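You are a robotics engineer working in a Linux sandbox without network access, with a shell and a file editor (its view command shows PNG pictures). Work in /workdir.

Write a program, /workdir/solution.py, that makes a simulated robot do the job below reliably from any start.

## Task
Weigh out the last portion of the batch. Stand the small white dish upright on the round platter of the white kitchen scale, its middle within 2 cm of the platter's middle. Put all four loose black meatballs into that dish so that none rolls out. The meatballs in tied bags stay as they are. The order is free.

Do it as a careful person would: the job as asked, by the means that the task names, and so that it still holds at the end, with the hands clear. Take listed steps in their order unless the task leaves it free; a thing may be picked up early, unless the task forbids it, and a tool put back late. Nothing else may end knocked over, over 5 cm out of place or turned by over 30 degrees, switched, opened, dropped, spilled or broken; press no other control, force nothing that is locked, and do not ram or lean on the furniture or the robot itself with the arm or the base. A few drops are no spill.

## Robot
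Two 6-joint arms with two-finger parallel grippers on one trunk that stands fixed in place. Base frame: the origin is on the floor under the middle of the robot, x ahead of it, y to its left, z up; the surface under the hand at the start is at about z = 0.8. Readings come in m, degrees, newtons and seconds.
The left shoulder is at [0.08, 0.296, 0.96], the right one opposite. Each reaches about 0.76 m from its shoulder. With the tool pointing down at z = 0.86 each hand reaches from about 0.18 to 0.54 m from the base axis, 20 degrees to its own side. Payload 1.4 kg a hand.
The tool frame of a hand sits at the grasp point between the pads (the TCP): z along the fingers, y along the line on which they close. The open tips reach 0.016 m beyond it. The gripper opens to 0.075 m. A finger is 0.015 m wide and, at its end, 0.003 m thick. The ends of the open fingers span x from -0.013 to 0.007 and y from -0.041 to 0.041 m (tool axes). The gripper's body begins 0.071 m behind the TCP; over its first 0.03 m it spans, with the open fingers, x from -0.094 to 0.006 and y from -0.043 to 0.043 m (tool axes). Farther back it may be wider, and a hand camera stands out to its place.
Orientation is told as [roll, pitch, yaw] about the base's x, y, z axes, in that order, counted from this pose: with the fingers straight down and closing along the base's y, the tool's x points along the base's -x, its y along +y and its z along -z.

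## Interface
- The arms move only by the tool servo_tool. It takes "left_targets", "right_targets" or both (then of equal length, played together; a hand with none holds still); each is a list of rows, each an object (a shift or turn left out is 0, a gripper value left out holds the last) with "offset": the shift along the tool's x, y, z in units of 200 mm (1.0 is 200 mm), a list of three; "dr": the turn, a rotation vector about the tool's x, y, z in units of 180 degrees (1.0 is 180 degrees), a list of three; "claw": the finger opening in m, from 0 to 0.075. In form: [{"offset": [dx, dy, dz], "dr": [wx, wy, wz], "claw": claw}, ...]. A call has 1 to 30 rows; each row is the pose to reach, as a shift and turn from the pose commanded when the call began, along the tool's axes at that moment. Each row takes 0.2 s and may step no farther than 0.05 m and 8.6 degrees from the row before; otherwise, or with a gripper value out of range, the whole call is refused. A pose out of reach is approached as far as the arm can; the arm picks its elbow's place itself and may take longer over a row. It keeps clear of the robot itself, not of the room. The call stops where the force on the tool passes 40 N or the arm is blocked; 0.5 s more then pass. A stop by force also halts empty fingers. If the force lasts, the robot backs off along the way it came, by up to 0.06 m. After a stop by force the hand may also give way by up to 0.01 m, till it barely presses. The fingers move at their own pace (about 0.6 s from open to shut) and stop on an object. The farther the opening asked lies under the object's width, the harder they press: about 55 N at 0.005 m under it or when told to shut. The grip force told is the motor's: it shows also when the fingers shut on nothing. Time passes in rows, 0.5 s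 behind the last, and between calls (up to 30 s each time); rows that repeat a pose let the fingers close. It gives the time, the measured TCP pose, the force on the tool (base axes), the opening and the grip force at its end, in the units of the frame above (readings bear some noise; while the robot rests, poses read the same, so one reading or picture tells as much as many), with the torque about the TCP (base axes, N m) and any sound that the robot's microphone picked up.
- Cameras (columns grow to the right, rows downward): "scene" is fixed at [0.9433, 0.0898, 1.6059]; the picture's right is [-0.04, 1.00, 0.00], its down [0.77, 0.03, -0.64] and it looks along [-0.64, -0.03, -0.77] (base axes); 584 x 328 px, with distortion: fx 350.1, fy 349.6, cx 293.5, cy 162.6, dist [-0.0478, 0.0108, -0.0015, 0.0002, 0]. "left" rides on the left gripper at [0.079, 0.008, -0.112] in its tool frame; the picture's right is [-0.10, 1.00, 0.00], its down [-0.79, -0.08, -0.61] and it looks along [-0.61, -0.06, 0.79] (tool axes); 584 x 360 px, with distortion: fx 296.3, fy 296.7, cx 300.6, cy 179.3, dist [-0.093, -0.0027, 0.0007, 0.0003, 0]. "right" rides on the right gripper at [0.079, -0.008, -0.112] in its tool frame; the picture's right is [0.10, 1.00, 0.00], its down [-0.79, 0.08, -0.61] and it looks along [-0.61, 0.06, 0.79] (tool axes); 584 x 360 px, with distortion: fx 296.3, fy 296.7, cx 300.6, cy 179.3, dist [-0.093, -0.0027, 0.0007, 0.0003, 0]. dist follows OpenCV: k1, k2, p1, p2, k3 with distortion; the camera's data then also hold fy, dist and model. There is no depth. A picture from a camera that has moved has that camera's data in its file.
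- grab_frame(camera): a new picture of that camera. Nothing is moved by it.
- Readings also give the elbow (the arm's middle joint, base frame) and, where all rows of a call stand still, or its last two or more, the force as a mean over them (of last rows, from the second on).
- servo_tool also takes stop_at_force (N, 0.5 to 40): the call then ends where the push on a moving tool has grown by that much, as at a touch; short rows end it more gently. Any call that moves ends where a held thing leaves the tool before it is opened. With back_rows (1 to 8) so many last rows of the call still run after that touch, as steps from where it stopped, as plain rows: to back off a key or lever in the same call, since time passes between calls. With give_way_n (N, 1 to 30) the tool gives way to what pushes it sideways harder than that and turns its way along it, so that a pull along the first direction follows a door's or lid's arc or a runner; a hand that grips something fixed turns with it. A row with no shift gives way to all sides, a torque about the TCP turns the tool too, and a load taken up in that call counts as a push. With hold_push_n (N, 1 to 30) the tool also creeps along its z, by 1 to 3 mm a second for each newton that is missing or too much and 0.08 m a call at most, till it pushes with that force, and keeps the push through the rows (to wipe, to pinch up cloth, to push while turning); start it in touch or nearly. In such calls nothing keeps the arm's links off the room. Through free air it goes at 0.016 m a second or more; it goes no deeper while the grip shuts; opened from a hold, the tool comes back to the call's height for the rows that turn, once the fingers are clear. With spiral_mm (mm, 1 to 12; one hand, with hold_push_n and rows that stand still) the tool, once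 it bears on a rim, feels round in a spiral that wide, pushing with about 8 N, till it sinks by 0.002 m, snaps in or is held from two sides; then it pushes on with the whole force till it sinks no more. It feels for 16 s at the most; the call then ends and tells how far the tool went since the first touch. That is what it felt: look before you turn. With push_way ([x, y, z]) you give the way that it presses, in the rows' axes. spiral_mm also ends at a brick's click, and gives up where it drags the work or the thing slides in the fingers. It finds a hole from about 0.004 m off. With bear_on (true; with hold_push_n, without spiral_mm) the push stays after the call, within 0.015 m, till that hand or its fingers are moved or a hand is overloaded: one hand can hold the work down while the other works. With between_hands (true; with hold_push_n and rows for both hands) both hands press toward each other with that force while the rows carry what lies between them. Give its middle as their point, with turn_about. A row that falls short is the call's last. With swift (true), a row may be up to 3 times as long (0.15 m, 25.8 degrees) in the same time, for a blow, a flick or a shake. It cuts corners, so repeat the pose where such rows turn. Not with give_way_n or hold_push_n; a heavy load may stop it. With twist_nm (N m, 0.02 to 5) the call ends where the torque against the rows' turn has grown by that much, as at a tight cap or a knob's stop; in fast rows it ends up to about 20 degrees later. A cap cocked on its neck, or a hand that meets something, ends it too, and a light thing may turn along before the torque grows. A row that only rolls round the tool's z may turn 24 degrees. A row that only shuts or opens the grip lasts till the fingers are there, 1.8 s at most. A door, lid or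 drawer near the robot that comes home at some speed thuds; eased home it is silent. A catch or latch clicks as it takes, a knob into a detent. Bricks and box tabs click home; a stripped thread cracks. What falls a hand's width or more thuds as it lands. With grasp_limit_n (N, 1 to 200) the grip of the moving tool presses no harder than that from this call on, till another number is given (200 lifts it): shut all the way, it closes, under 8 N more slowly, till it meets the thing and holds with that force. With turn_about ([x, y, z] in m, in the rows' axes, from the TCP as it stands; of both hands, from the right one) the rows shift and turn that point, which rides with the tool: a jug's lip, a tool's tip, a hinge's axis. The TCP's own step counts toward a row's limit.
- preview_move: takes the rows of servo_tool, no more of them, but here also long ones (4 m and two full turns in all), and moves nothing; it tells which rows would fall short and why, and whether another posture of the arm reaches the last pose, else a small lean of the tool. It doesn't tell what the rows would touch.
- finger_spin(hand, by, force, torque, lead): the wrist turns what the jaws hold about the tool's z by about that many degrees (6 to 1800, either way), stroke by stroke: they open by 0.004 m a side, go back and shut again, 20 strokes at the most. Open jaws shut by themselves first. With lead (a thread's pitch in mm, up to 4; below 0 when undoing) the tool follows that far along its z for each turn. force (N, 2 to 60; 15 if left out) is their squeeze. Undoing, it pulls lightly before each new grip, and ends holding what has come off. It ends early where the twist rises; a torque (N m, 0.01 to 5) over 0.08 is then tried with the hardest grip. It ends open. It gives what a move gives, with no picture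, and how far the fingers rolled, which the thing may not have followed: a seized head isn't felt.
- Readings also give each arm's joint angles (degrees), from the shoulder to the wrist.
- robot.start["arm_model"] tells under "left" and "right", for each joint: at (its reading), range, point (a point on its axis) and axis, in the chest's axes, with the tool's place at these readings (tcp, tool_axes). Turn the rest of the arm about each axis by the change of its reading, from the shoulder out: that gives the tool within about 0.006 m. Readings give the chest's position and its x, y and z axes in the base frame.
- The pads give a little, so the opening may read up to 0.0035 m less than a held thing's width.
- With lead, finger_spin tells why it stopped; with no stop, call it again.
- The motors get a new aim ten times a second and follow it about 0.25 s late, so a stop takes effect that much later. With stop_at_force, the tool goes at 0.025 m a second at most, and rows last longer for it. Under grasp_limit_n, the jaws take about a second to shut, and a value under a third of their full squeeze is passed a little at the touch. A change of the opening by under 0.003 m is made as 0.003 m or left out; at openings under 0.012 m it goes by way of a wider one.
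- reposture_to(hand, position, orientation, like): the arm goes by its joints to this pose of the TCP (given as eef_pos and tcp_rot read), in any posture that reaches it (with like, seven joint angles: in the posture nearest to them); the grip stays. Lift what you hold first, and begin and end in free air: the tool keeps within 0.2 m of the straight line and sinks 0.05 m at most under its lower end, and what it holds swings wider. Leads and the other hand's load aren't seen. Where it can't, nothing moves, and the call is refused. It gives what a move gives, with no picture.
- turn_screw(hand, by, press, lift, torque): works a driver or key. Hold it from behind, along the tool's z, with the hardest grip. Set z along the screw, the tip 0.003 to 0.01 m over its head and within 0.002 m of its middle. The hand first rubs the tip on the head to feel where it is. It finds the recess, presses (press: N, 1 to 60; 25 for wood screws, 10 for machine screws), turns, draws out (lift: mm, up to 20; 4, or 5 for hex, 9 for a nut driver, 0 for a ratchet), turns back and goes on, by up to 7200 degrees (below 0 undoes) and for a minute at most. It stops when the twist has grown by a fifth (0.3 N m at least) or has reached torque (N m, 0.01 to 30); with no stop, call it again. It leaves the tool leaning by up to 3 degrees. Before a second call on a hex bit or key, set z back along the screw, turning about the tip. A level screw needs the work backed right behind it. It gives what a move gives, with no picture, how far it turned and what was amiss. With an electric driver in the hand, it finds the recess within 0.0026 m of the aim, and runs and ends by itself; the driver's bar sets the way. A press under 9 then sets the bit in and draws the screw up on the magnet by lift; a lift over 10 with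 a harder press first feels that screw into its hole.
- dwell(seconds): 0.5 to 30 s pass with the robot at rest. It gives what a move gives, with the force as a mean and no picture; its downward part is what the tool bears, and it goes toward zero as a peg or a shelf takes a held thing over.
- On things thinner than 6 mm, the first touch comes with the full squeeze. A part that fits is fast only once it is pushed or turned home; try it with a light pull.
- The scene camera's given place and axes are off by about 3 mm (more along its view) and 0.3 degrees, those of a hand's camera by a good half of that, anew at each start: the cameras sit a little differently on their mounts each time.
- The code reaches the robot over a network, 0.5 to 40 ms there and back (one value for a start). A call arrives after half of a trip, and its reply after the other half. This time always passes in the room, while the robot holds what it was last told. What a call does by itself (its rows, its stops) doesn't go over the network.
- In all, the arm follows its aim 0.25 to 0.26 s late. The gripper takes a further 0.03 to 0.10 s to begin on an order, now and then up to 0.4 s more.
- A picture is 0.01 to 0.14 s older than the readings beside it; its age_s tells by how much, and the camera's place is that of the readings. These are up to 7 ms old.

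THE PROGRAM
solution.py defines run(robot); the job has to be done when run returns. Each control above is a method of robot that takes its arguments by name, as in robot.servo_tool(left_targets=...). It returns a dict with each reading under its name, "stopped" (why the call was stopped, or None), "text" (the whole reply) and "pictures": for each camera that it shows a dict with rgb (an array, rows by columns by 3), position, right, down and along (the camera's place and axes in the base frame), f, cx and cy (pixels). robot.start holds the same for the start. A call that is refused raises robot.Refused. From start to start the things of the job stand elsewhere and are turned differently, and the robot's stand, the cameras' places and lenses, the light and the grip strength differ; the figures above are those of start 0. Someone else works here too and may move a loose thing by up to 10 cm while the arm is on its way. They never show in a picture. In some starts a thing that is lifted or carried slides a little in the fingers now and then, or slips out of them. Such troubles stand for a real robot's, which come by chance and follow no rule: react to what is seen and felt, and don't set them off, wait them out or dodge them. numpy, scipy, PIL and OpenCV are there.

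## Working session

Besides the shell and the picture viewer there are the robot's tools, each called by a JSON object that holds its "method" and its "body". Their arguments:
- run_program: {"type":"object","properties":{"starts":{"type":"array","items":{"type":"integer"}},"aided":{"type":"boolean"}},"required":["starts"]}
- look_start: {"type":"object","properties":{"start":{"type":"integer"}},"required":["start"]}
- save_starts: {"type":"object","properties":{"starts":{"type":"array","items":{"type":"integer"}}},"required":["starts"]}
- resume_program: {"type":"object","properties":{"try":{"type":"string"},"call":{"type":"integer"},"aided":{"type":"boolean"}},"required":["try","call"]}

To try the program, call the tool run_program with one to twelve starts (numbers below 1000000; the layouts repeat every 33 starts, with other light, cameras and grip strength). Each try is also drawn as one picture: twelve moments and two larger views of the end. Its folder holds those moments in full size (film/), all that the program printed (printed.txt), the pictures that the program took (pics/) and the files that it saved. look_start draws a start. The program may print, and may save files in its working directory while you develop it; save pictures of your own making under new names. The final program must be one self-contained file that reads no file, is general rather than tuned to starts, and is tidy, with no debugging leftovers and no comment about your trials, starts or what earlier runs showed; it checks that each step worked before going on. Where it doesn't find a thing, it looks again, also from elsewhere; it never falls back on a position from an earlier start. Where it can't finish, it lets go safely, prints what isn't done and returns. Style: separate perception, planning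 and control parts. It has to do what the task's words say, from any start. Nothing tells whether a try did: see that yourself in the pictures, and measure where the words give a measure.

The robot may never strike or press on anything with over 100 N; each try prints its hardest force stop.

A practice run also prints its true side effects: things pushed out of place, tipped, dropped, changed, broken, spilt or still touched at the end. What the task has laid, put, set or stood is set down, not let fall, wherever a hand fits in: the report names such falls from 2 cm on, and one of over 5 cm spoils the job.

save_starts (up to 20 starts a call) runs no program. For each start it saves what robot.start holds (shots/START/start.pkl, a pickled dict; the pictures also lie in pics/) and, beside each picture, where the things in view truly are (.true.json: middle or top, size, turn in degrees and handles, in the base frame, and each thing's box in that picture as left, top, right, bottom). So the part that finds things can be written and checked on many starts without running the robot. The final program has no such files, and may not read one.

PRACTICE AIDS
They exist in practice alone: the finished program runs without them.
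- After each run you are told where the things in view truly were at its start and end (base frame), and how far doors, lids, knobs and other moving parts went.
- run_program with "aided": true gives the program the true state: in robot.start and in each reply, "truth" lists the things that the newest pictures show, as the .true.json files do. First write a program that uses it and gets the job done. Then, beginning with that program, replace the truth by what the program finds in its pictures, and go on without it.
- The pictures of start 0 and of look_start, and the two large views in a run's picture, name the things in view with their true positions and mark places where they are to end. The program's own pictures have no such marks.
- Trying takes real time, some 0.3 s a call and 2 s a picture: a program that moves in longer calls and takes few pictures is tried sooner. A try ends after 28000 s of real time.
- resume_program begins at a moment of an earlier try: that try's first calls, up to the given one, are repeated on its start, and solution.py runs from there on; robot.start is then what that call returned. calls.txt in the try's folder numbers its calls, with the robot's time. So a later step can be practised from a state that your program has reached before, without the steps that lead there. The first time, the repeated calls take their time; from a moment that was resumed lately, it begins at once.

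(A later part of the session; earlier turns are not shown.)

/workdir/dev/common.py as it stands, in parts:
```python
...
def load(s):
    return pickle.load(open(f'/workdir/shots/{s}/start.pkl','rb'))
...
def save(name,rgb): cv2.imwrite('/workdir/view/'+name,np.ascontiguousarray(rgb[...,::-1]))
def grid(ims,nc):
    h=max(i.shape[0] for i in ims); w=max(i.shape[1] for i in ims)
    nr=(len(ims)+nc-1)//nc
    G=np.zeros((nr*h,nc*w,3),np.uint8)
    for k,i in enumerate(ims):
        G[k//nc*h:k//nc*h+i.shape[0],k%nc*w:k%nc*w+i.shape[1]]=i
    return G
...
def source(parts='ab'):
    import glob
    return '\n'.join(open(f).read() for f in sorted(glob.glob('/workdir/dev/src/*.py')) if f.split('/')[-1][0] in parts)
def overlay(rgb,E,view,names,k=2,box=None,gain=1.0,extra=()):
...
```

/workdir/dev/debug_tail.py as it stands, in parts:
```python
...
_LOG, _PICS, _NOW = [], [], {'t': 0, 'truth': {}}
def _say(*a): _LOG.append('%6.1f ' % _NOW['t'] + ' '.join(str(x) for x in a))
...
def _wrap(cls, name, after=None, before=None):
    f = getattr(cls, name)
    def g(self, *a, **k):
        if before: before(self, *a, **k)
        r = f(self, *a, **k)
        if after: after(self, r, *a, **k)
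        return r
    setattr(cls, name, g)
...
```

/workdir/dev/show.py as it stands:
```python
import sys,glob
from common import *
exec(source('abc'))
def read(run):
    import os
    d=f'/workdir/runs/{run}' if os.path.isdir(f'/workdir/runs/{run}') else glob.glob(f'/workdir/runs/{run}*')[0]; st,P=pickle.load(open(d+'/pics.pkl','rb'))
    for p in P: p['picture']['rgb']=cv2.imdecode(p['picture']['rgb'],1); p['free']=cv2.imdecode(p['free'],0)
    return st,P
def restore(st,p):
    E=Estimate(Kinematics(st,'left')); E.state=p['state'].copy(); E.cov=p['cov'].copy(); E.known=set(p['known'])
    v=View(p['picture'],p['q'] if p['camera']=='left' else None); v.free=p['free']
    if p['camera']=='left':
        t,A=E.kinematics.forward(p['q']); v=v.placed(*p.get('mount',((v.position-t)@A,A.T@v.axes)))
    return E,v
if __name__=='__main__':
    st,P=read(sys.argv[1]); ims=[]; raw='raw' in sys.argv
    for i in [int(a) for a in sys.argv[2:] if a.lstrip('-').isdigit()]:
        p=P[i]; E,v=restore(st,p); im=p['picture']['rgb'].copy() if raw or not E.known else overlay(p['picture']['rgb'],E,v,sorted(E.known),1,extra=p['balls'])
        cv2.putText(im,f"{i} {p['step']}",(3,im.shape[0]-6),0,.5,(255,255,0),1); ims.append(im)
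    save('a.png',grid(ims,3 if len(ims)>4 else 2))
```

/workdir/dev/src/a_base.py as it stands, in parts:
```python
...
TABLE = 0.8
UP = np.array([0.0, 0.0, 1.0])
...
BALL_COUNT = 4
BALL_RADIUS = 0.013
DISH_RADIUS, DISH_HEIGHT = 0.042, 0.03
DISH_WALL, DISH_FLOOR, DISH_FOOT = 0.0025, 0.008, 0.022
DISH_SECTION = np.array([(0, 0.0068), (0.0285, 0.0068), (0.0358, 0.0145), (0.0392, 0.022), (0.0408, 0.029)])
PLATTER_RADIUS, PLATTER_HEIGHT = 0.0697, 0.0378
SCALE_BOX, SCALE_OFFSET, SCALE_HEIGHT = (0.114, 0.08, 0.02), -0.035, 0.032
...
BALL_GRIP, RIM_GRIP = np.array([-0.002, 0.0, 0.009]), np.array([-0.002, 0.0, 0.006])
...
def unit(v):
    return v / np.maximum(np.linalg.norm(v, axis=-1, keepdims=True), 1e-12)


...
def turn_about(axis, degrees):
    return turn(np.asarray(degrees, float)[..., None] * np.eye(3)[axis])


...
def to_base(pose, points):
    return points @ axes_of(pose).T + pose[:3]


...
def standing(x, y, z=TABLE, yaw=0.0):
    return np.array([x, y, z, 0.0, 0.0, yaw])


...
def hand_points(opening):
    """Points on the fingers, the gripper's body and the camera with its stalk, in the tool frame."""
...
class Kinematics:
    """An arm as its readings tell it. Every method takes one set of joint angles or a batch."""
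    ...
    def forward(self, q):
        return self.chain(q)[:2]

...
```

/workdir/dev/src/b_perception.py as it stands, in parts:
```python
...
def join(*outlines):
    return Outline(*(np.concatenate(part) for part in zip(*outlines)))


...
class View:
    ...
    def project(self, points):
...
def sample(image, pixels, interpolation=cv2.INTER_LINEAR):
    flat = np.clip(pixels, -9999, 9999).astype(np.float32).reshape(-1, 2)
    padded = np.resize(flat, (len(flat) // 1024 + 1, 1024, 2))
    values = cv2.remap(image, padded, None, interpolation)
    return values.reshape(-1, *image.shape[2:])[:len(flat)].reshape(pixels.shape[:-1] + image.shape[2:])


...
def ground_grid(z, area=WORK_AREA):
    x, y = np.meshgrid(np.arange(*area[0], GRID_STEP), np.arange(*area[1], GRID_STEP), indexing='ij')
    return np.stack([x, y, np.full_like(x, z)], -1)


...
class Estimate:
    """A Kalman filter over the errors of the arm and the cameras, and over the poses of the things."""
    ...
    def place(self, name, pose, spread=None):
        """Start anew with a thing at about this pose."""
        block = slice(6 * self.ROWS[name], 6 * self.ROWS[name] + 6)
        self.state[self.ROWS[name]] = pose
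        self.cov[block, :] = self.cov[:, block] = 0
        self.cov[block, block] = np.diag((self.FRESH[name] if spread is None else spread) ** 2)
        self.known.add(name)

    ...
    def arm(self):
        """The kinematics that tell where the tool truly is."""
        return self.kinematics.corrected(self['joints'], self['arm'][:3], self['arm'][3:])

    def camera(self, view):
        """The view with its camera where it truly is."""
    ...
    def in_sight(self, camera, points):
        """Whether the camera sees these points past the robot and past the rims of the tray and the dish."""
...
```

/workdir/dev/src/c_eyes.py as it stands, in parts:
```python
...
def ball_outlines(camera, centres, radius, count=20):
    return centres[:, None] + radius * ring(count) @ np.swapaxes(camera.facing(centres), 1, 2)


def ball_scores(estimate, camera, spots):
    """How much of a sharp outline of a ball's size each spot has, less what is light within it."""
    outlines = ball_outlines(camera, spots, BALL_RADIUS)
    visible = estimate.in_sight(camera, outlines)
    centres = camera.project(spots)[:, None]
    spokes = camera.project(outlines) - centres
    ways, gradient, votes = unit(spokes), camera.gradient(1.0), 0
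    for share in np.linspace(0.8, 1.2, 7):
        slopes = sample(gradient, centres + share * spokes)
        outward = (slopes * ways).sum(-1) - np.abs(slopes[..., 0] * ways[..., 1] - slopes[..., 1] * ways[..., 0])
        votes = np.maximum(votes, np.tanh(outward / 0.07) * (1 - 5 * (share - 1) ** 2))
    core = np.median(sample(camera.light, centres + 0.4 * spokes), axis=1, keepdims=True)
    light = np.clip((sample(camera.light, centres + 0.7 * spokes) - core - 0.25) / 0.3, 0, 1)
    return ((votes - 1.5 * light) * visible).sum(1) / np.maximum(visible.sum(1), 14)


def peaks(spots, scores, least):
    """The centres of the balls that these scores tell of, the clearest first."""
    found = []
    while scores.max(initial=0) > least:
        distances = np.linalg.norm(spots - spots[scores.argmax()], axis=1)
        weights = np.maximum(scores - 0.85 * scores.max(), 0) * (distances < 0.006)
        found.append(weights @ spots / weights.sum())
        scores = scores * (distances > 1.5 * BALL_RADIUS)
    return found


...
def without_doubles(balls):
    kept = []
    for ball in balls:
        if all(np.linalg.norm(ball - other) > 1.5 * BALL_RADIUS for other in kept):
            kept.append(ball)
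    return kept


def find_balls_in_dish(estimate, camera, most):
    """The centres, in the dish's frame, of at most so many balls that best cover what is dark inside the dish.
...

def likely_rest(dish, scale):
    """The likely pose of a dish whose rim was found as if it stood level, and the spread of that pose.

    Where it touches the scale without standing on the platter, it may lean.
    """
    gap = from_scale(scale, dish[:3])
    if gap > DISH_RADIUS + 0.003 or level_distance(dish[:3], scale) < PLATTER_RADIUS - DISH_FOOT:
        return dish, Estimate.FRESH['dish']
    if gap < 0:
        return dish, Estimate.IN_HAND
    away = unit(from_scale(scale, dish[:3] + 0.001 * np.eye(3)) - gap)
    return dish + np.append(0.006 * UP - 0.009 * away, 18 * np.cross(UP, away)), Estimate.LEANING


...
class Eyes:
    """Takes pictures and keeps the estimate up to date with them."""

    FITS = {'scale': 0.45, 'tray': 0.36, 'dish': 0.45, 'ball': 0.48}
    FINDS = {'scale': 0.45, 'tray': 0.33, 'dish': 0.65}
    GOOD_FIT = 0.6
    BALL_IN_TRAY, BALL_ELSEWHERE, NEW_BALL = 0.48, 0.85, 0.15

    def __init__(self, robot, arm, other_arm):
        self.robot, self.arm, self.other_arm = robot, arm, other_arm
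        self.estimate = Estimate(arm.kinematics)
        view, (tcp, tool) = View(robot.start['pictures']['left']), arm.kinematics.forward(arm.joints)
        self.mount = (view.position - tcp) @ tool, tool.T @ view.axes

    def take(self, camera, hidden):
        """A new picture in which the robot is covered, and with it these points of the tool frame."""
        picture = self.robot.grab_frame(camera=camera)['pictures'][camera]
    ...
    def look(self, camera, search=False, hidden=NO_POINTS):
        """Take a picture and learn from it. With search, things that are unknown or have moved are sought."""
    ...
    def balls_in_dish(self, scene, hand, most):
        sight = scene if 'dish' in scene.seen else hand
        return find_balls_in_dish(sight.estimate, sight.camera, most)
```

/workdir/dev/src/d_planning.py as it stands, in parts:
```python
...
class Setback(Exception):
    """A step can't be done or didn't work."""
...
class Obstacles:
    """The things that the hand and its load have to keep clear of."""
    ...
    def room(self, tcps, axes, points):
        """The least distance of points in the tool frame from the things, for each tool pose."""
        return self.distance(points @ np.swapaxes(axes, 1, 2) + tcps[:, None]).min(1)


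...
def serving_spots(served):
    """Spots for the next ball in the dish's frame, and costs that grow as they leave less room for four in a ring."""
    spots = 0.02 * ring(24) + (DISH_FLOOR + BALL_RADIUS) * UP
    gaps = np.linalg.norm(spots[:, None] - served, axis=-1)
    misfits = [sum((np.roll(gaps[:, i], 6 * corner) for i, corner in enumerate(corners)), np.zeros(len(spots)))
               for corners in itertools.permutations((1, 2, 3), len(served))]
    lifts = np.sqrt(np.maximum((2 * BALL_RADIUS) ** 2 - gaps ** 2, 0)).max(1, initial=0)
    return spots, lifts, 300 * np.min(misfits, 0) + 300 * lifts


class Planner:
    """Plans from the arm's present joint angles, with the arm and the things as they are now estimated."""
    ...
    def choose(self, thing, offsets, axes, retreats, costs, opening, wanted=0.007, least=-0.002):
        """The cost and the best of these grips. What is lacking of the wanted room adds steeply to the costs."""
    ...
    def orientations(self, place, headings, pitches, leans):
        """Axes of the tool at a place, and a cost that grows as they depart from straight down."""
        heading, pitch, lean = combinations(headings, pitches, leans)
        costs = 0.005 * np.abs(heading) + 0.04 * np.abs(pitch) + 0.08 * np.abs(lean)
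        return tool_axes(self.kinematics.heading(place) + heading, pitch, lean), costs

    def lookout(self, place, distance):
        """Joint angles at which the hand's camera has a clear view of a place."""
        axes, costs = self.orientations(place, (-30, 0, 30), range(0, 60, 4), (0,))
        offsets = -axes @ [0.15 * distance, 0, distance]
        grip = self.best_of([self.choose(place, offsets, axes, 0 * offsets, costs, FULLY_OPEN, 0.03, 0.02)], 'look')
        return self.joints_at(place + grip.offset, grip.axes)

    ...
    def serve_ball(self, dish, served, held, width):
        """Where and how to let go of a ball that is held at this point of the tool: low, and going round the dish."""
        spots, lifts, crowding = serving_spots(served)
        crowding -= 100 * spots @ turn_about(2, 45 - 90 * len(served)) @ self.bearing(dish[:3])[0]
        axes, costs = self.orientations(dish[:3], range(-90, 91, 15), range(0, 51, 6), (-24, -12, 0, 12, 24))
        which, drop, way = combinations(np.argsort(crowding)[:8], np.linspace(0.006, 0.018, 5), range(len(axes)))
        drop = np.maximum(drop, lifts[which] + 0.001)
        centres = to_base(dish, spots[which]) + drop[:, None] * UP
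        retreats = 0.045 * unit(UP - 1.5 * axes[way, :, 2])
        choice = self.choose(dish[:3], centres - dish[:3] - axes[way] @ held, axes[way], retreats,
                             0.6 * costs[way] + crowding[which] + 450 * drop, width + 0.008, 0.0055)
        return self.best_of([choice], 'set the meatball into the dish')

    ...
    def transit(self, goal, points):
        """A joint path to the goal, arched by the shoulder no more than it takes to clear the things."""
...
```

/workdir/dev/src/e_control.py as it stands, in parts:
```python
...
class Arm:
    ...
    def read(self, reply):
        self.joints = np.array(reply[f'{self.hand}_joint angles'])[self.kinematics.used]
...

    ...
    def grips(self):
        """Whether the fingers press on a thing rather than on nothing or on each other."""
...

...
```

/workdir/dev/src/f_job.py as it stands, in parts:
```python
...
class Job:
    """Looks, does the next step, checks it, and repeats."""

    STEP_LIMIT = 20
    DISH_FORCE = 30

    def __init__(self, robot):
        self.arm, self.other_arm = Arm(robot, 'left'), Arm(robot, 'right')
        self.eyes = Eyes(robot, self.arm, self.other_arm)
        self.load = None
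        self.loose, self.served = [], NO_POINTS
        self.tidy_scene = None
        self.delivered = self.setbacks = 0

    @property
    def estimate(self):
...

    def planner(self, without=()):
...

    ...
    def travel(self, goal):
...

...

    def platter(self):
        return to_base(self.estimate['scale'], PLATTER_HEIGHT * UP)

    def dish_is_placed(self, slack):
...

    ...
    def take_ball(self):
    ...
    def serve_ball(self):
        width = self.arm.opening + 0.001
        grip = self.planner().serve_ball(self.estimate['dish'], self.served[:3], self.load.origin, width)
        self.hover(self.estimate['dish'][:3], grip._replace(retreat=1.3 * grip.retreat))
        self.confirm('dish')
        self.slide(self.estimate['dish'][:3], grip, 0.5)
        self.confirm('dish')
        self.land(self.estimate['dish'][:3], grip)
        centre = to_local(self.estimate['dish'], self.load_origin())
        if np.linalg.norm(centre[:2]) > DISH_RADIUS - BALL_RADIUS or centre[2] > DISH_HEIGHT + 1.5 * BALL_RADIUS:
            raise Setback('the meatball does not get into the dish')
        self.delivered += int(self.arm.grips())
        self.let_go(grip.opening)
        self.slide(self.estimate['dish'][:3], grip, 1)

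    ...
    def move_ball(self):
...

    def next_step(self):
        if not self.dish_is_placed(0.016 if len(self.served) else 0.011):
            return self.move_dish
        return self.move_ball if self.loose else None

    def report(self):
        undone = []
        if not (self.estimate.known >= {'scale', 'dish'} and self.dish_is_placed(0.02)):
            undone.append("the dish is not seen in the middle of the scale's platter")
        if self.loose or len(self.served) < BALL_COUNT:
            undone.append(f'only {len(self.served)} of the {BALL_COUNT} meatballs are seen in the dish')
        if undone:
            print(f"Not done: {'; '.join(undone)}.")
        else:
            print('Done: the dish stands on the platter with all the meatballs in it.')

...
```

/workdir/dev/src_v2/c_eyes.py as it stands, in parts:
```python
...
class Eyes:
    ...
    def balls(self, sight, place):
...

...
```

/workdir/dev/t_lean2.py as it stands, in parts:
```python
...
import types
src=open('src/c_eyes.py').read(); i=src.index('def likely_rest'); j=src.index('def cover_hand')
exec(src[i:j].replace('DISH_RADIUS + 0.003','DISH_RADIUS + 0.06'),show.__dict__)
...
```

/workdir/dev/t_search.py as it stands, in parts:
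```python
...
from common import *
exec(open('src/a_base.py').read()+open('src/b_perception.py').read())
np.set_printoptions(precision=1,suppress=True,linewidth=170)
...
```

```bash
cd /workdir/dev; python3 - <<'E'
def sub(f,a,b):
    s=open('src/'+f).read(); assert s.count(a)==1,(f,a,s.count(a)); open('src/'+f,'w').write(s.replace(a,b))
sub('c_eyes.py','''def ball_scores(estimate, camera, spots):
    """How much of a sharp outline of a ball's size each spot has, less what is light within it."""
    outlines = ball_outlines(camera, spots, BALL_RADIUS)
    visible = estimate.in_sight(camera, outlines)
    centres = camera.project(spots)[:, None]
    spokes = camera.project(outlines) - centres
    ways, gradient, votes = unit(spokes), camera.gradient(1.0), 0
    for share in np.linspace(0.8, 1.2, 7):
        slopes = sample(gradient, centres + share * spokes)
        outward = (slopes * ways).sum(-1) - np.abs(slopes[..., 0] * ways[..., 1] - slopes[..., 1] * ways[..., 0])
        votes = np.maximum(votes, np.tanh(outward / 0.07) * (1 - 5 * (share - 1) ** 2))
''','''def spoke_slopes(gradient, centres, spokes):
    """The slopes of brightness at the ends of spokes: outward along them, and by size across them."""
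    slopes, ways = sample(gradient, centres + spokes), unit(spokes)
    return (slopes * ways).sum(-1), np.abs(slopes[..., 0] * ways[..., 1] - slopes[..., 1] * ways[..., 0])


def ball_scores(estimate, camera, spots):
    """How much of a sharp outline of a ball's size each spot has, less what is light within it."""
    outlines = ball_outlines(camera, spots, BALL_RADIUS)
    visible = estimate.in_sight(camera, outlines)
    centres = camera.project(spots)[:, None]
    spokes, gradient, votes = camera.project(outlines) - centres, camera.gradient(1.0), 0
    for share in np.linspace(0.8, 1.2, 7):
        outward, across = spoke_slopes(gradient, centres, share * spokes)
        votes = np.maximum(votes, np.tanh((outward - across) / 0.07) * (1 - 5 * (share - 1) ** 2))
''')
sub('c_eyes.py','''def peaks(spots, scores, least):''','''def heap_scores(estimate, camera, spots):
    """How much of an outline of a ball's size each spot has, even a faint one against other balls."""
    outlines = ball_outlines(camera, spots, BALL_RADIUS, 28)
    visible = estimate.in_sight(camera, outlines)
    centres = camera.project(spots)[:, None]
    spokes, gradient, votes = camera.project(outlines) - centres, camera.gradient(0.8), 0
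    for share in np.linspace(0.86, 1.14, 7):
        outward, across = spoke_slopes(gradient, centres, share * spokes)
        votes = np.maximum(votes, np.tanh((np.abs(outward) - 2 * across) / 0.025))
    return (votes * visible).sum(1) / np.maximum(visible.sum(1), 22)


def peaks(spots, scores, least):''')
sub('c_eyes.py','''def likely_rest(dish, scale):''','''def find_propped_balls(sights, whole, partial):
    """The balls that lie high on others and those on the dish's floor, in its frame, from close sights of it.

    Nothing hides a high ball, so its outline has to be nearly whole from every side.
    """
    spots = np.vstack([ground_grid(z, ((-0.03, 0.031),) * 2).reshape(-1, 3) for z in np.arange(0.017, 0.046, 0.002)])
    radii = np.linalg.norm(spots[:, :2], axis=1)
    spots = spots[radii < np.interp(spots[:, 2], (0.023, 0.033), (0.025, 0.031))]
    scores = np.mean([heap_scores(s.estimate, s.camera, to_base(s.estimate['dish'], spots)) for s in sights], 0)
    propped = [ball for ball in peaks(spots, scores, whole) if ball[2] > PROPPED_HEIGHT]
    low = peaks(spots, scores * (spots[:, 2] < DISH_FLOOR + BALL_RADIUS + 0.003), partial)
    return propped, np.reshape(without_doubles(propped + low)[len(propped):BALL_COUNT], (-1, 3))


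def likely_rest(dish, scale):''')
sub('c_eyes.py','''    BALL_IN_TRAY, BALL_ELSEWHERE, NEW_BALL = 0.48, 0.85, 0.15
''','''    BALL_IN_TRAY, BALL_ELSEWHERE, NEW_BALL = 0.48, 0.85, 0.15
    BALL_ON_TOP, BALL_BENEATH = 0.78, 0.45
''')
sub('c_eyes.py','''        return find_balls_in_dish(sight.estimate, sight.camera, most)
''','''        return find_balls_in_dish(sight.estimate, sight.camera, most)

    def propped_balls(self, sights):
        return find_propped_balls(sights, self.BALL_ON_TOP, self.BALL_BENEATH)
''')
sub('a_base.py','''PLATTER_RADIUS, PLATTER_HEIGHT =''','''PROPPED_HEIGHT = DISH_HEIGHT - 0.002
PLATTER_RADIUS, PLATTER_HEIGHT =''')
sub('d_planning.py','''    def lookout(self, place, distance):
        """Joint angles at which the hand's camera has a clear view of a place."""
        axes, costs = self.orientations(place, (-30, 0, 30), range(0, 60, 4), (0,))
''','''    def lookout(self, place, distance, headings=(-30, 0, 30), leans=(0,)):
        """Joint angles at which the hand's camera has a clear view of a place."""
        axes, costs = self.orientations(place, headings, range(0, 60, 4), leans)
''')
sub('f_job.py','''    STEP_LIMIT = 20
''','''    STEP_LIMIT, INSPECTION_LIMIT = 22, 4
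''')
sub('f_job.py','''        self.delivered = self.setbacks = 0
''','''        self.delivered = self.setbacks = self.inspections = 0
        self.settled = False
''')
sub('f_job.py','''        self.delivered += int(self.arm.grips())
''','''        self.delivered += int(self.arm.grips())
        self.settled = False
''')
sub('f_job.py','''    def platter(self):
''','''    def inspect_dish(self):
        """Look into the dish closely from three sides; give the balls that are propped up and those that lie low."""
        sights = []
        for heading in (-75, 0, 75):
            mouth = to_base(self.estimate['dish'], DISH_HEIGHT * UP)
            self.travel(self.planner().lookout(mouth, 0.07, (heading,), range(-36, 37, 12)))
            sights.append(self.eyes.look('left'))
            if 'dish' not in sights[-1].seen:
                raise Setback('the dish is not where it was')
        return self.eyes.propped_balls(sights)

    def platter(self):
''')
sub('f_job.py','''    def next_step(self):
        if not self.dish_is_placed(0.016 if len(self.served) else 0.011):
            return self.move_dish
        return self.move_ball if self.loose else None
''','''    def settle_balls(self):
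        """Check that the balls lie low in the dish, and set in anew one that could roll out."""
        self.inspections += 1
        propped, low = self.inspect_dish()
        self.settled = not propped
        if propped and self.inspections < self.INSPECTION_LIMIT:
            print('A meatball is propped up on another and is set in anew.')
            self.loose, self.served, self.delivered = [to_base(self.estimate['dish'], propped[0])], low, len(low)
            self.move_ball()

    def next_step(self):
        if not self.dish_is_placed(0.016 if len(self.served) else 0.011):
            return self.move_dish
        if self.loose:
            return self.move_ball
        return None if self.settled or self.inspections == self.INSPECTION_LIMIT else self.settle_balls
''')
sub('f_job.py','''        if undone:
            print(f"Not''','''        if len(self.served) and not self.settled:
            undone.append('the meatballs are not all seen to lie low in the dish')
        if undone:
            print(f"Not''')
E
cat >> debug_tail.py <<'E'
def _propped(self, r, sights):
    _say('  PROPPED', [np.round(b * 1e3).tolist() for b in r[0]], 'low', np.round(r[1] * 1e3).tolist())
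    T = _NOW['truth']
    if T.get('dip dish'): _say('  TRUE', [np.round((np.array(b['centre']) - T['dip dish'][0]['centre'] + [0, 0, .015]) * 1e3).tolist() for b in T.get('black meatball', [])])
_wrap(Eyes, 'propped_balls', _propped)
_wrap(Job, 'inspect_dish', None, lambda s: (_NOW.update(step='view'), _say('== inspect call', _NOW.get('n', 0))))
E
cat > t_insp.py <<'E'
from common import *
exec(source('abcd'))
np.set_printoptions(precision=1,suppress=True,linewidth=190)
st=load(0); K=Kinematics(st,'left')
CFG=[([12,24,34],[[-9,-18,22],[10,3,19],[-20,6,22]]),([-1,26,32],[[-6,-19,21],[7,6,19],[-21,4,21]])]
for pl in ([.465,-.03],[.465,-.08],[.515,-.08],[.575,-.09]):
    E=Estimate(K); pl=np.array([*pl,TABLE+PLATTER_HEIGHT]); E.place('scale',standing(*pl[:2])); E.place('dish',standing(*pl)); E.place('tray',standing(pl[0]+.194,pl[1]+.26,yaw=-3))
    q=Planner(K,K.HOME,Obstacles(E)).lookout(np.array([.36,.15,TABLE]),.22); out=[]
    for h in (-75,0,75):
        P=Planner(K,q,Obstacles(E))
        try:
            q=P.lookout(pl+.03*UP,.07,(h,),range(-36,37,12)); path=P.transit(q,hand_points(.075)); t,A=K.forward(q); d=t+A@[.079,.008,-.112]-pl-.03*UP
            out.append('az %.0f el %.0f'%(np.degrees(np.arctan2(d[1],d[0]))%360,np.degrees(np.arcsin(d[2]/np.linalg.norm(d)))))
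        except Setback as e: out.append(str(e))
    print(pl*1e3,out)
    for D,O in CFG[:1]:
        row=[]
        for a in range(0,360,45):
            R=turn_about(2,a); d=pl+R@np.array(D)/1e3; o=pl+np.array(O)@R.T/1e3
            P=Planner(K,q,Obstacles(E,[],o))
            try:
                g=P.take_ball(d); room=min(P.obstacles.room((d+g.offset+k*g.retreat)[None],g.axes[None],hand_points(g.opening))[0] for k in (0,.15,.35))
                row.append('%4.1f o%.0f t%2.0f'%(room*1e3,g.opening*1e3,np.degrees(np.arccos(-g.axes[2,2]))))
            except Setback: row.append('none')
        print('   ',' | '.join(row))
E
python3 t_insp.py
```

```text
[465.  -30.  837.8] ['az 89 el 67', 'az 137 el 49', 'az 182 el 65']
     3.0 o44 t41 |  2.7 o44 t29 |  3.0 o44 t19 |  2.6 o44 t12 |  2.7 o44 t22 |  3.0 o44 t38 |  2.3 o38 t29 |  2.6 o38 t19
[465.  -80.  837.8] ['az 72 el 49', 'az 133 el 45', 'az 195 el 47']
     2.3 o44 t27 |  3.0 o44 t41 |  3.1 o44 t19 |  3.0 o44 t19 |  3.0 o44 t38 |  2.4 o38 t36 |  2.6 o38 t27 |  2.8 o44 t43
[515.  -80.  837.8] ['az 104 el 58', 'az 137 el 37', 'az 171 el 54']
     3.0 o44 t43 |  2.8 o44 t29 |  1.6 o38 t36 |  3.0 o44 t32 |  3.1 o44 t46 |  2.3 o38 t39 |  1.8 o38 t38 |  0.8 o38 t41
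[575.  -90.  837.8] ['az 124 el 51', 'az 140 el 29', 'az 159 el 47']
     2.5 o44 t43 |  2.3 o44 t46 |  1.2 o38 t42 |  3.1 o44 t43 |  2.4 o44 t49 |  2.5 o38 t49 |  1.5 o38 t49 | -1.2 o44 t48
```

```bash
cd /workdir/dev; cat > t_insp2.py <<'E'
from common import *
exec(source('abcd'))
np.set_printoptions(precision=0,suppress=True,linewidth=190)
st=load(0); K=Kinematics(st,'left')
for pl in ([.465,-.03],[.465,-.08],[.515,-.08],[.575,-.09]):
    E=Estimate(K); pl=np.array([*pl,TABLE+PLATTER_HEIGHT]); E.place('scale',standing(*pl[:2])); E.place('dish',standing(*pl)); E.place('tray',standing(pl[0]+.194,pl[1]+.26,yaw=-3))
    m=pl+.03*UP; q0=Planner(K,K.HOME,Obstacles(E)).lookout(np.array([.36,.15,TABLE]),.22)
    for H,d,L in ((45,.07,(0,)),(45,.1,(-12,0,12)),(55,.1,(-24,-12,0,12,24)),(60,.08,(-24,-12,0,12,24))):
        q=q0; out=[]
        for h in (-H,0,H):
            P=Planner(K,q,Obstacles(E))
            try:
                q=P.lookout(m,d,(h,),L); t,A=K.forward(q); c=t+A@[.079,.008,-.112]-m
                out.append('az %.0f el %.0f'%(np.degrees(np.arctan2(c[1],c[0]))%360,np.degrees(np.arcsin(c[2]/np.linalg.norm(c)))))
            except Setback as e: out.append('none')
        print(pl*1e3,H,d,len(L),out)
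    # sideways shifts of the hand at one heading
    for H,side in ((20,.08),(30,.08),(30,.06),(10,.1)):
        out=[]
        for s in (-1,1):
            P=Planner(K,q0,Obstacles(E)); axes,costs=P.orientations(m,(s*H,),range(0,60,4),(0,))
            off=-axes@[.04,s*side,.07]
            c_,g=P.choose(m,off,axes,0*off,costs,.075,.03,.02)
            if g is None: out.append('none'); continue
            c=g.offset+g.axes@[.079,.008,-.112]
            out.append('az %.0f el %.0f d %.0f'%(np.degrees(np.arctan2(c[1],c[0]))%360,np.degrees(np.arcsin(c[2]/np.linalg.norm(c))),1e3*np.linalg.norm(c)))
        print('   shift',H,side,out)
E
python3 t_insp2.py
```

```text
[465. -30. 838.] 45 0.07 1 ['az 92 el 45', 'az 137 el 49', 'az 182 el 45']
[465. -30. 838.] 45 0.1 3 ['az 93 el 45', 'az 137 el 53', 'az 183 el 45']
[465. -30. 838.] 55 0.1 5 ['az 83 el 41', 'az 137 el 53', 'az 193 el 41']
[465. -30. 838.] 60 0.08 5 ['az 99 el 61', 'az 137 el 51', 'az 175 el 59']
   shift 20 0.08 ['az 87 el 40 d 206', 'az 190 el 42 d 200']
   shift 30 0.08 ['az 78 el 37 d 206', 'az 198 el 39 d 200']
   shift 30 0.06 ['az 85 el 39 d 198', 'az 191 el 40 d 193']
   shift 10 0.1 ['az 91 el 38 d 215', 'az 186 el 40 d 208']
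[465. -80. 838.] 45 0.07 1 ['az 89 el 37', 'az 133 el 45', 'az 179 el 37']
[465. -80. 838.] 45 0.1 3 ['az 89 el 41', 'az 134 el 45', 'az 179 el 41']
[465. -80. 838.] 55 0.1 5 ['az 79 el 33', 'az 134 el 45', 'az 189 el 33']
[465. -80. 838.] 60 0.08 5 ['az 88 el 50', 'az 134 el 43', 'az 179 el 48']
   shift 20 0.08 ['az 86 el 34 d 206', 'az 183 el 35 d 200']
   shift 30 0.08 ['az 77 el 30 d 206', 'az 192 el 31 d 200']
   shift 30 0.06 ['az 82 el 35 d 198', 'az 186 el 36 d 193']
   shift 10 0.1 ['az 89 el 35 d 215', 'az 180 el 37 d 208']
[515. -80. 838.] 45 0.07 1 ['az 92 el 29', 'az 137 el 37', 'az 182 el 29']
[515. -80. 838.] 45 0.1 3 ['az 93 el 29', 'az 137 el 41', 'az 183 el 29']
[515. -80. 838.] 55 0.1 5 ['az 83 el 21', 'az 137 el 41', 'az 193 el 21']
[515. -80. 838.] 60 0.08 5 ['az 87 el 38', 'az 137 el 39', 'az 188 el 37']
   shift 20 0.08 ['az 90 el 30 d 206', 'az 185 el 31 d 200']
   shift 30 0.08 ['az 82 el 23 d 206', 'az 193 el 24 d 200']
   shift 30 0.06 ['az 87 el 28 d 198', 'az 188 el 29 d 193']
   shift 10 0.1 ['az 95 el 29 d 215', 'az 181 el 30 d 208']
[575. -90. 838.] 45 0.07 1 ['az 95 el 13', 'az 140 el 29', 'az 185 el 13']
[575. -90. 838.] 45 0.1 3 ['az 96 el 17', 'az 140 el 33', 'az 186 el 17']
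[575. -90. 838.] 55 0.1 5 ['az 91 el 25', 'az 140 el 33', 'az 190 el 24']
[575. -90. 838.] 60 0.08 5 ['az 101 el 39', 'az 140 el 31', 'az 180 el 37']
   shift 20 0.08 ['az 96 el 20 d 206', 'az 186 el 20 d 200']
   shift 30 0.08 ['none', 'none']
   shift 30 0.06 ['none', 'none']
   shift 10 0.1 ['az 100 el 22 d 215', 'az 182 el 23 d 208']
```

```bash
cd /workdir/dev; python3 - <<'E'
def sub(f,a,b):
    s=open('src/'+f).read(); assert s.count(a)==1,(f,a,s.count(a)); open('src/'+f,'w').write(s.replace(a,b))
sub('f_job.py','(-75, 0, 75)','(-60, 0, 60)')
sub('f_job.py','0.07, (heading,), range(-36, 37, 12))','0.08, (heading,), range(-24, 25, 12))')
sub('d_planning.py','300 * np.min(misfits, 0) + 300 * lifts','300 * np.min(misfits, 0) + 900 * lifts')
sub('d_planning.py','lifts[which] + 0.001','lifts[which] + 0.003')
E
cat > x_full.py <<'E'

_init = Job.__init__
def _init4(self, robot):
    _init(self, robot); self.delivered = 4
Job.__init__ = _init4
E
cat > t_spot.py <<'E'
from common import *
exec(source('abcd'))
np.set_printoptions(precision=1,suppress=True,linewidth=190)
st=load(0); K=Kinematics(st,'left')
for pl in ([.465,-.08],[.565,-.08]):
  E=Estimate(K); pl=np.array([*pl,TABLE+PLATTER_HEIGHT]); E.place('scale',standing(*pl[:2])); E.place('dish',standing(*pl))
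  for O in ([[8,6],[-6,-18],[-22,6]],[[10,3],[-9,-18],[-20,6]],[[4,20],[18,-2],[-10,-8]],[[18,-8],[-8,-18],[-18,8]],[[4,0]],[[8,-2],[-18,2]]):
    o=np.array([[*b,21] for b in O])/1e3
    g=Planner(K,K.HOME,Obstacles(E,[],o+pl)).serve_ball(E['dish'],o,BALL_GRIP,.026); c=g.offset+g.axes@BALL_GRIP
    s,l,_=serving_spots(o)
    print(O,'->',c*1e3,'gaps',np.linalg.norm((o-c)[:,:2],axis=1)*1e3,'least lift %.0f'%(l.min()*1e3))
E
python3 t_spot.py; ./build.sh x_full.py
```

```text
[[8, 6], [-6, -18], [-22, 6]] -> [18.5 -7.7 43.5] gaps [17.2 26.6 42.7] least lift 17
[[10, 3], [-9, -18], [-20, 6]] -> [ 2.6 19.8 42.4] gaps [18.4 39.6 26.5] least lift 15
[[4, 20], [18, -2], [-10, -8]] -> [-18.5   7.7  42.9] gaps [25.6 37.7 17.8] least lift 15
[[18, -8], [-8, -18], [-18, 8]] -> [ 7.7 18.5 36. ] gaps [28.4 39.7 27.7] least lift 0
[[4, 0]] -> [-19.8  -2.6  34.1] gaps [24.] least lift 10
[[8, -2], [-18, 2]] -> [-2.6 19.8 39. ] gaps [24.3 23.6] least lift 11
[[8, 6], [-6, -18], [-22, 6]] -> [18.5 -7.7 43.5] gaps [17.2 26.6 42.7] least lift 17
[[10, 3], [-9, -18], [-20, 6]] -> [ 2.6 19.8 42.4] gaps [18.4 39.6 26.5] least lift 15
[[4, 20], [18, -2], [-10, -8]] -> [-18.5   7.7  42.9] gaps [25.6 37.7 17.8] least lift 15
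[[18, -8], [-8, -18], [-18, 8]] -> [ 7.7 18.5 39. ] gaps [28.4 39.7 27.7] least lift 0
[[4, 0]] -> [-19.8  -2.6  36. ] gaps [24.] least lift 10
[[8, -2], [-18, 2]] -> [ -7.7 -18.5  39. ] gaps [22.7 22.9] least lift 11
1638 lines
```

{"method": "resume_program", "body": {"try": "108_start2009", "call": 221, "aided": true}}

```text
start 2009: the program ran to its end; ended at 395 s after 81 calls; force stops 0; side effects: none; picture: runs/112_start2009/film.png
truly, at the start (base frame, m): dip dish middle [0.346, 0.226, 0.815], turned -121.0 degrees; scale platter middle [0.465, -0.08, 0.834], turned -90.0 degrees; black meatball middle [0.546, 0.17, 0.814], turned -14.0 degrees; black meatball middle [0.575, 0.115, 0.814], turned -173.0 degrees; black meatball middle [0.539, 0.229, 0.814], turned 145.0 degrees; black meatball middle [0.588, 0.226, 0.815], turned -56.0 degrees; light key middle [0.349, -0.136, 0.828], slid to -0.0 (shut 0.0, open 0.001); tare key middle [0.349, -0.114, 0.828], slid to -0.0 (shut 0.0, open 0.001); power key middle [0.349, -0.092, 0.828], slid to -0.0 (shut 0.0, open 0.001); kitchen scale middle [0.43, -0.08, 0.816], turned -90.0 degrees; zip bag of flour middle [0.543, -0.53, 0.828], turned -76.0 degrees; tied meatball bag middle [0.662, -0.267, 0.839], turned -90.0 degrees; zip bag of flour middle [0.551, -0.536, 0.82], turned -83.0 degrees; zip bag of flour middle [0.559, -0.542, 0.812], turned -93.0 degrees; pack of plastic bags middle [0.669, -0.413, 0.811], turned -92.0 degrees; zip bag of flour middle [0.567, -0.546, 0.804], turned -86.0 degrees
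truly, at the end (base frame, m): dip dish middle [0.456, -0.079, 0.853], turned 138.0 degrees; scale platter middle [0.465, -0.08, 0.834], turned -90.0 degrees; black meatball middle [0.44, -0.089, 0.859], turned -157.0 degrees; black meatball middle [0.468, -0.092, 0.857], turned -146.0 degrees; black meatball middle [0.47, -0.063, 0.858], turned -178.0 degrees; black meatball middle [0.443, -0.063, 0.858], turned -37.0 degrees; power key middle [0.349, -0.092, 0.828], slid to -0.0 (shut 0.0, open 0.001); kitchen scale middle [0.43, -0.08, 0.816], turned -90.0 degrees; light key middle [0.349, -0.136, 0.828], slid to -0.0 (shut 0.0, open 0.001); tare key middle [0.349, -0.114, 0.828], slid to -0.0 (shut 0.0, open 0.001); zip bag of flour middle [0.543, -0.53, 0.828], turned -76.0 degrees; zip bag of flour middle [0.551, -0.536, 0.82], turned -83.0 degrees; steel tray middle [0.659, 0.18, 0.824], turned -93.0 degrees; zip bag of flour middle [0.559, -0.542, 0.812], turned -93.0 degrees; zip bag of flour middle [0.567, -0.546, 0.804], turned -86.0 degrees; pack of plastic bags middle [0.669, -0.413, 0.811], turned -92.0 degrees
truly, parts that move: light key slides from 0 (shut) to 1 (open) mm: -0 at the start, -0 to -0 on the way, -0 at the end; tare key slides from 0 (shut) to 1 (open) mm: -0 at the start, -0 to -0 on the way, -0 at the end; power key slides from 0 (shut) to 1 (open) mm: -0 at the start, -0 to -0 on the way, -0 at the end
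A meatball is propped up on another and is set in anew.
Setback: the meatball has not come up with the fingers.
Done: the dish stands on the platter with all the meatballs in it.
```

{"method": "resume_program", "body": {"try": "107_start1007", "call": 223, "aided": true}}

```text
start 1007: the program ran to its end; ended at 377 s after 67 calls; force stops 0; side effects: none; picture: runs/113_start1007/film.png
truly, at the start (base frame, m): dip dish middle [0.39, 0.253, 0.815], turned -49.0 degrees; scale platter middle [0.465, -0.08, 0.834], turned -90.0 degrees; black meatball middle [0.546, 0.17, 0.814], turned -14.0 degrees; black meatball middle [0.575, 0.115, 0.814], turned -173.0 degrees; black meatball middle [0.539, 0.229, 0.814], turned 145.0 degrees; black meatball middle [0.588, 0.226, 0.815], turned -56.0 degrees; light key middle [0.349, -0.136, 0.828], slid to -0.0 (shut 0.0, open 0.001); tare key middle [0.349, -0.114, 0.828], slid to -0.0 (shut 0.0, open 0.001); power key middle [0.349, -0.092, 0.828], slid to -0.0 (shut 0.0, open 0.001); kitchen scale middle [0.43, -0.08, 0.816], turned -90.0 degrees; zip bag of flour middle [0.543, -0.53, 0.828], turned -76.0 degrees; tied meatball bag middle [0.662, -0.267, 0.839], turned -90.0 degrees; zip bag of flour middle [0.551, -0.536, 0.82], turned -83.0 degrees; zip bag of flour middle [0.559, -0.542, 0.812], turned -93.0 degrees; pack of plastic bags middle [0.669, -0.413, 0.811], turned -92.0 degrees; zip bag of flour middle [0.567, -0.546, 0.804], turned -86.0 degrees
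truly, at the end (base frame, m): dip dish middle [0.461, -0.087, 0.853], turned -156.0 degrees; scale platter middle [0.465, -0.08, 0.834], turned -90.0 degrees; black meatball middle [0.456, -0.106, 0.859], turned -160.0 degrees; black meatball middle [0.479, -0.089, 0.857], turned -107.0 degrees; black meatball middle [0.461, -0.066, 0.858], turned 56.0 degrees; black meatball middle [0.44, -0.084, 0.859], turned -71.0 degrees; power key middle [0.349, -0.092, 0.828], slid to -0.0 (shut 0.0, open 0.001); kitchen scale middle [0.43, -0.08, 0.816], turned -90.0 degrees; light key middle [0.349, -0.136, 0.828], slid to -0.0 (shut 0.0, open 0.001); tare key middle [0.349, -0.114, 0.828], slid to -0.0 (shut 0.0, open 0.001); zip bag of flour middle [0.543, -0.53, 0.828], turned -76.0 degrees; zip bag of flour middle [0.551, -0.536, 0.82], turned -83.0 degrees; zip bag of flour middle [0.559, -0.542, 0.812], turned -93.0 degrees; steel tray middle [0.659, 0.18, 0.824], turned -93.0 degrees; zip bag of flour middle [0.567, -0.546, 0.804], turned -86.0 degrees; pack of plastic bags middle [0.669, -0.413, 0.811], turned -92.0 degrees
truly, parts that move: light key slides from 0 (shut) to 1 (open) mm: -0 at the start, -0 to -0 on the way, -0 at the end; tare key slides from 0 (shut) to 1 (open) mm: -0 at the start, -0 to -0 on the way, -0 at the end; power key slides from 0 (shut) to 1 (open) mm: -0 at the start, -0 to -0 on the way, -0 at the end
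A meatball is propped up on another and is set in anew.
Setback: the meatball has not come up with the fingers.
Done: the dish stands on the platter with all the meatballs in it.
```

```bash
cd /workdir/dev; cp solution_final_108.py ../solution.py; for r in ../runs/112_* ../runs/113_*; do echo $r; grep -E "in dish|spot|plan |PROPPED|TRUE|SETBACK|PINCHED|LANDED" $r/dbg.txt | cut -c1-150; done
```

```text
../runs/112_start2009
 283.9   in dish [[12, 8], [-4, -16], [-18, 6]]
 320.4   PROPPED [[12.0, 23.0, 32.0]] low [[-20.0, 6.0, 21.0], [-9.0, -20.0, 22.0], [9.0, 0.0, 17.0]]
 320.4   TRUE [[-9.0, -18.0, 22.0], [10.0, 3.0, 19.0], [12.0, 24.0, 35.0], [-20.0, 6.0, 22.0]]
 320.4   plan take_ball at [469.8 -57.  871.9] off [-4.6  4.5  6.6] tilt 32 lean -12 open 44 room 2.8 q [38. 43. 71. 33. 84. 15.]
 327.8   plan take_ball at [470.8 -56.3 872. ] off [-4.9  5.8  5.2] tilt 43 lean -12 open 38 room 3.8 q [37. 35. 90. 11. 78.  8.]
 338.5   LANDED [ 0.1  0.9 -0.6] ang 0.5 F [-3.5, 4.0, -0.5]
 341.2   PINCHED True 0.0279 dq [ 0.1  0.1 -0.4 -0.4  0.2  0.3]
 351.3 SETBACK the meatball has not come up with the fingers < settle_balls move_ball take_ball
 355.9   in dish [[-10, -6], [16, -12], [-14, 20], [14, 14]]
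 391.1   PROPPED [] low [[-13.0, 16.0, 20.0], [-18.0, -11.0, 21.0], [11.0, -13.0, 20.0], [15.0, 16.0, 19.0]]
 391.1   TRUE [[-16.0, -10.0, 21.0], [12.0, -13.0, 19.0], [14.0, 16.0, 20.0], [-13.0, 16.0, 20.0]]
 394.5   in dish [[-14, 18], [12, 14], [-14, -10], [14, -12]]
../runs/113_start1007
 285.7   in dish [[2, 24], [10, -2], [-6, -22], [-18, 4]]
 298.6   PROPPED [[-1.0, 26.0, 31.0]] low [[-21.0, 4.0, 21.0], [-7.0, -20.0, 22.0], [7.0, 4.0, 18.0]]
 298.6   TRUE [[-6.0, -19.0, 21.0], [7.0, 6.0, 19.0], [0.0, 26.0, 33.0], [-21.0, 4.0, 21.0]]
 298.6   plan take_ball at [460.4 -61.7 869.4] off [-5.5  2.7  7.9] tilt 38 lean -12 open 38 room 1.5 q [41. 40. 80. 27. 98. 31.]
 305.0   plan take_ball at [460.2 -61.2 869.4] off [-5.5  2.7  7.9] tilt 38 lean -12 open 38 room 1.3 q [41. 40. 80. 27. 98. 32.]
 314.0   LANDED [-0.2  0.9  0.9] ang 0.8 F [-4.7, 2.0, -0.4]
 321.9   PINCHED True 0.0281 dq [-0.1  0.3 -0.4  0.  -0.2 -0.3]
 332.1 SETBACK the meatball has not come up with the fingers < settle_balls move_ball take_ball
 337.0   in dish [[0, 20], [18, -4], [-20, 2], [-4, -20]]
 373.5   PROPPED [] low [[-21.0, 4.0, 21.0], [-1.0, 20.0, 19.0], [18.0, -2.0, 18.0], [-3.0, -20.0, 19.0]]
 373.5   TRUE [[-5.0, -19.0, 21.0], [18.0, -2.0, 19.0], [0.0, 21.0, 20.0], [-21.0, 3.0, 21.0]]
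 377.2   in dish [[0, 22], [18, -2], [-4, -20], [-18, 2]]
```

```bash
cd /workdir/dev; awk '/== take_ball/{f=1} f&&/== survey/{exit} f' ../runs/112_start2009/dbg.txt | cut -c1-135 | grep -v "plan "; python3 - <<'E'
from show import *
ims=[]
for run in ('112_start2009','113_start1007'):
    st,P=read(run)
    for p in P:
        if p['step']=='take_ball':
            E,v=restore(st,p); T=p['truth']; print(run,p['camera'],T['dip dish'][0]['centre'],[b['centre'] for b in T['black meatball']])
            ims.append(overlay(p['picture']['rgb'],E,v,['ball','dish'],1.5,box=(180,20,420,220),gain=1.4))
save('a.png',grid(ims,4))
E
```

```text
 320.4 == take_ball call 28
 325.2   claw 0.044 -> 0.0435 grip 0.0
 327.8   move left [445.3 -24.5 950.1] miss [2.1 2.3 3.1] F [4.7, -4.2, 2.1] open 0.0435 sq 0.1 sag [ 0.2  0.3  0.1 -0.1 -0.3  0.6]
 327.8 LOOK #17 left arm [-0.8 -1.2  0.7] 0.5deg d[-0.2, -0.9, 0.0] b[1.1, 0.7, 0.1] b0.68 d0.93 t0.59 / b0.70 d0.95 t0.59 
 332.0   claw 0.038 -> 0.0377 grip 0.0
 333.3   move left [434.7  -4.  950. ] miss [0.9 1.7 4.7] F [3.8, -3.1, 0.8] open 0.0377 sq 0.0 sag [ 0.1  0.5  0.3 -0.6 -0.2  0.4]
 335.6   move left [451.7 -31.7 905.3] miss [-2.2  1.8 -4.7] F [-4.4, 4.1, -0.2] open 0.0377 sq 0.0 sag [ 0.2  0.2 -0.5 -0.2  0.2  0.6]
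 335.6 LOOK #18 left arm [1.5 1.8 1. ] 0.2deg d[-0.4, -0.6, 0.1] b[-0.0, -0.1, -0.3] b0.62 d0.77 s0.71 
 337.4   move left [463.7 -49.9 889.3] miss [ 0.3  0.5 -0. ] F [-7.5, 4.8, -1.1] open 0.0377 sq 0.1 sag [ 0.2  0.4 -0.6  0.2 -0.   0.4]
 338.5   move left [467.2 -54.6 882.3] miss [ 0.2  0.9 -0.6] F [-3.5, 4.0, -0.5] open 0.0377 sq 0.0 sag [ 0.3  0.3 -0.5 -0.1  0.1  0.5]
 338.5   LANDED [ 0.1  0.9 -0.6] ang 0.5 F [-3.5, 4.0, -0.5]
 339.8   claw 0.034 -> 0.0337 grip 0.0
 340.5   claw 0.032 -> 0.0306 grip 0.1
 341.2   claw 0.028 -> 0.0279 grip 1.8
 341.2   PINCHED True 0.0279 dq [ 0.1  0.1 -0.4 -0.4  0.2  0.3]
 343.3   move left [468.7 -54.9 939. ] miss [-0.7  2.  -0.7] F [0.5, -0.1, -2.4] open 0.0275 sq 0.0 sag [ 0.2  0.5 -0.6  0.2 -0.1  0.2]
 344.4   settled 0.0275 grip 0.0
 345.4   settled 0.0275 grip 0.0
 346.4   settled 0.0275 grip 0.1
 347.4   settled 0.0275 grip 0.0
 348.4   settled 0.0275 grip 0.0
 349.4   settled 0.0275 grip 0.1
 350.4   settled 0.0275 grip 0.2
 351.3   claw 0.040 -> 0.0394 grip 0.1
 351.3 SETBACK the meatball has not come up with the fingers < settle_balls move_ball take_ball
 351.3 == recover call 49
 352.5   move left [469.7 -52.7 953.2] miss [ 0.6  3.6 -0.7] F [-0.5, 1.2, -2.4] open 0.0394 sq 0.0 sag [ 0.3  0.1 -0.1 -0.4 -0.1  0.2]
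112_start2009 left [0.463, -0.082, 0.853] [[0.454, -0.1, 0.86], [0.473, -0.079, 0.857], [0.475, -0.058, 0.873], [0.443, -0.076, 0.86]]
112_start2009 left [0.463, -0.082, 0.853] [[0.454, -0.1, 0.86], [0.473, -0.079, 0.857], [0.475, -0.058, 0.873], [0.443, -0.076, 0.86]]
113_start1007 left [0.464, -0.086, 0.853] [[0.458, -0.105, 0.859], [0.471, -0.08, 0.857], [0.464, -0.06, 0.871], [0.443, -0.082, 0.859]]
113_start1007 left [0.464, -0.086, 0.853] [[0.458, -0.105, 0.859], [0.471, -0.08, 0.857], [0.464, -0.06, 0.871], [0.443, -0.082, 0.859]]
```

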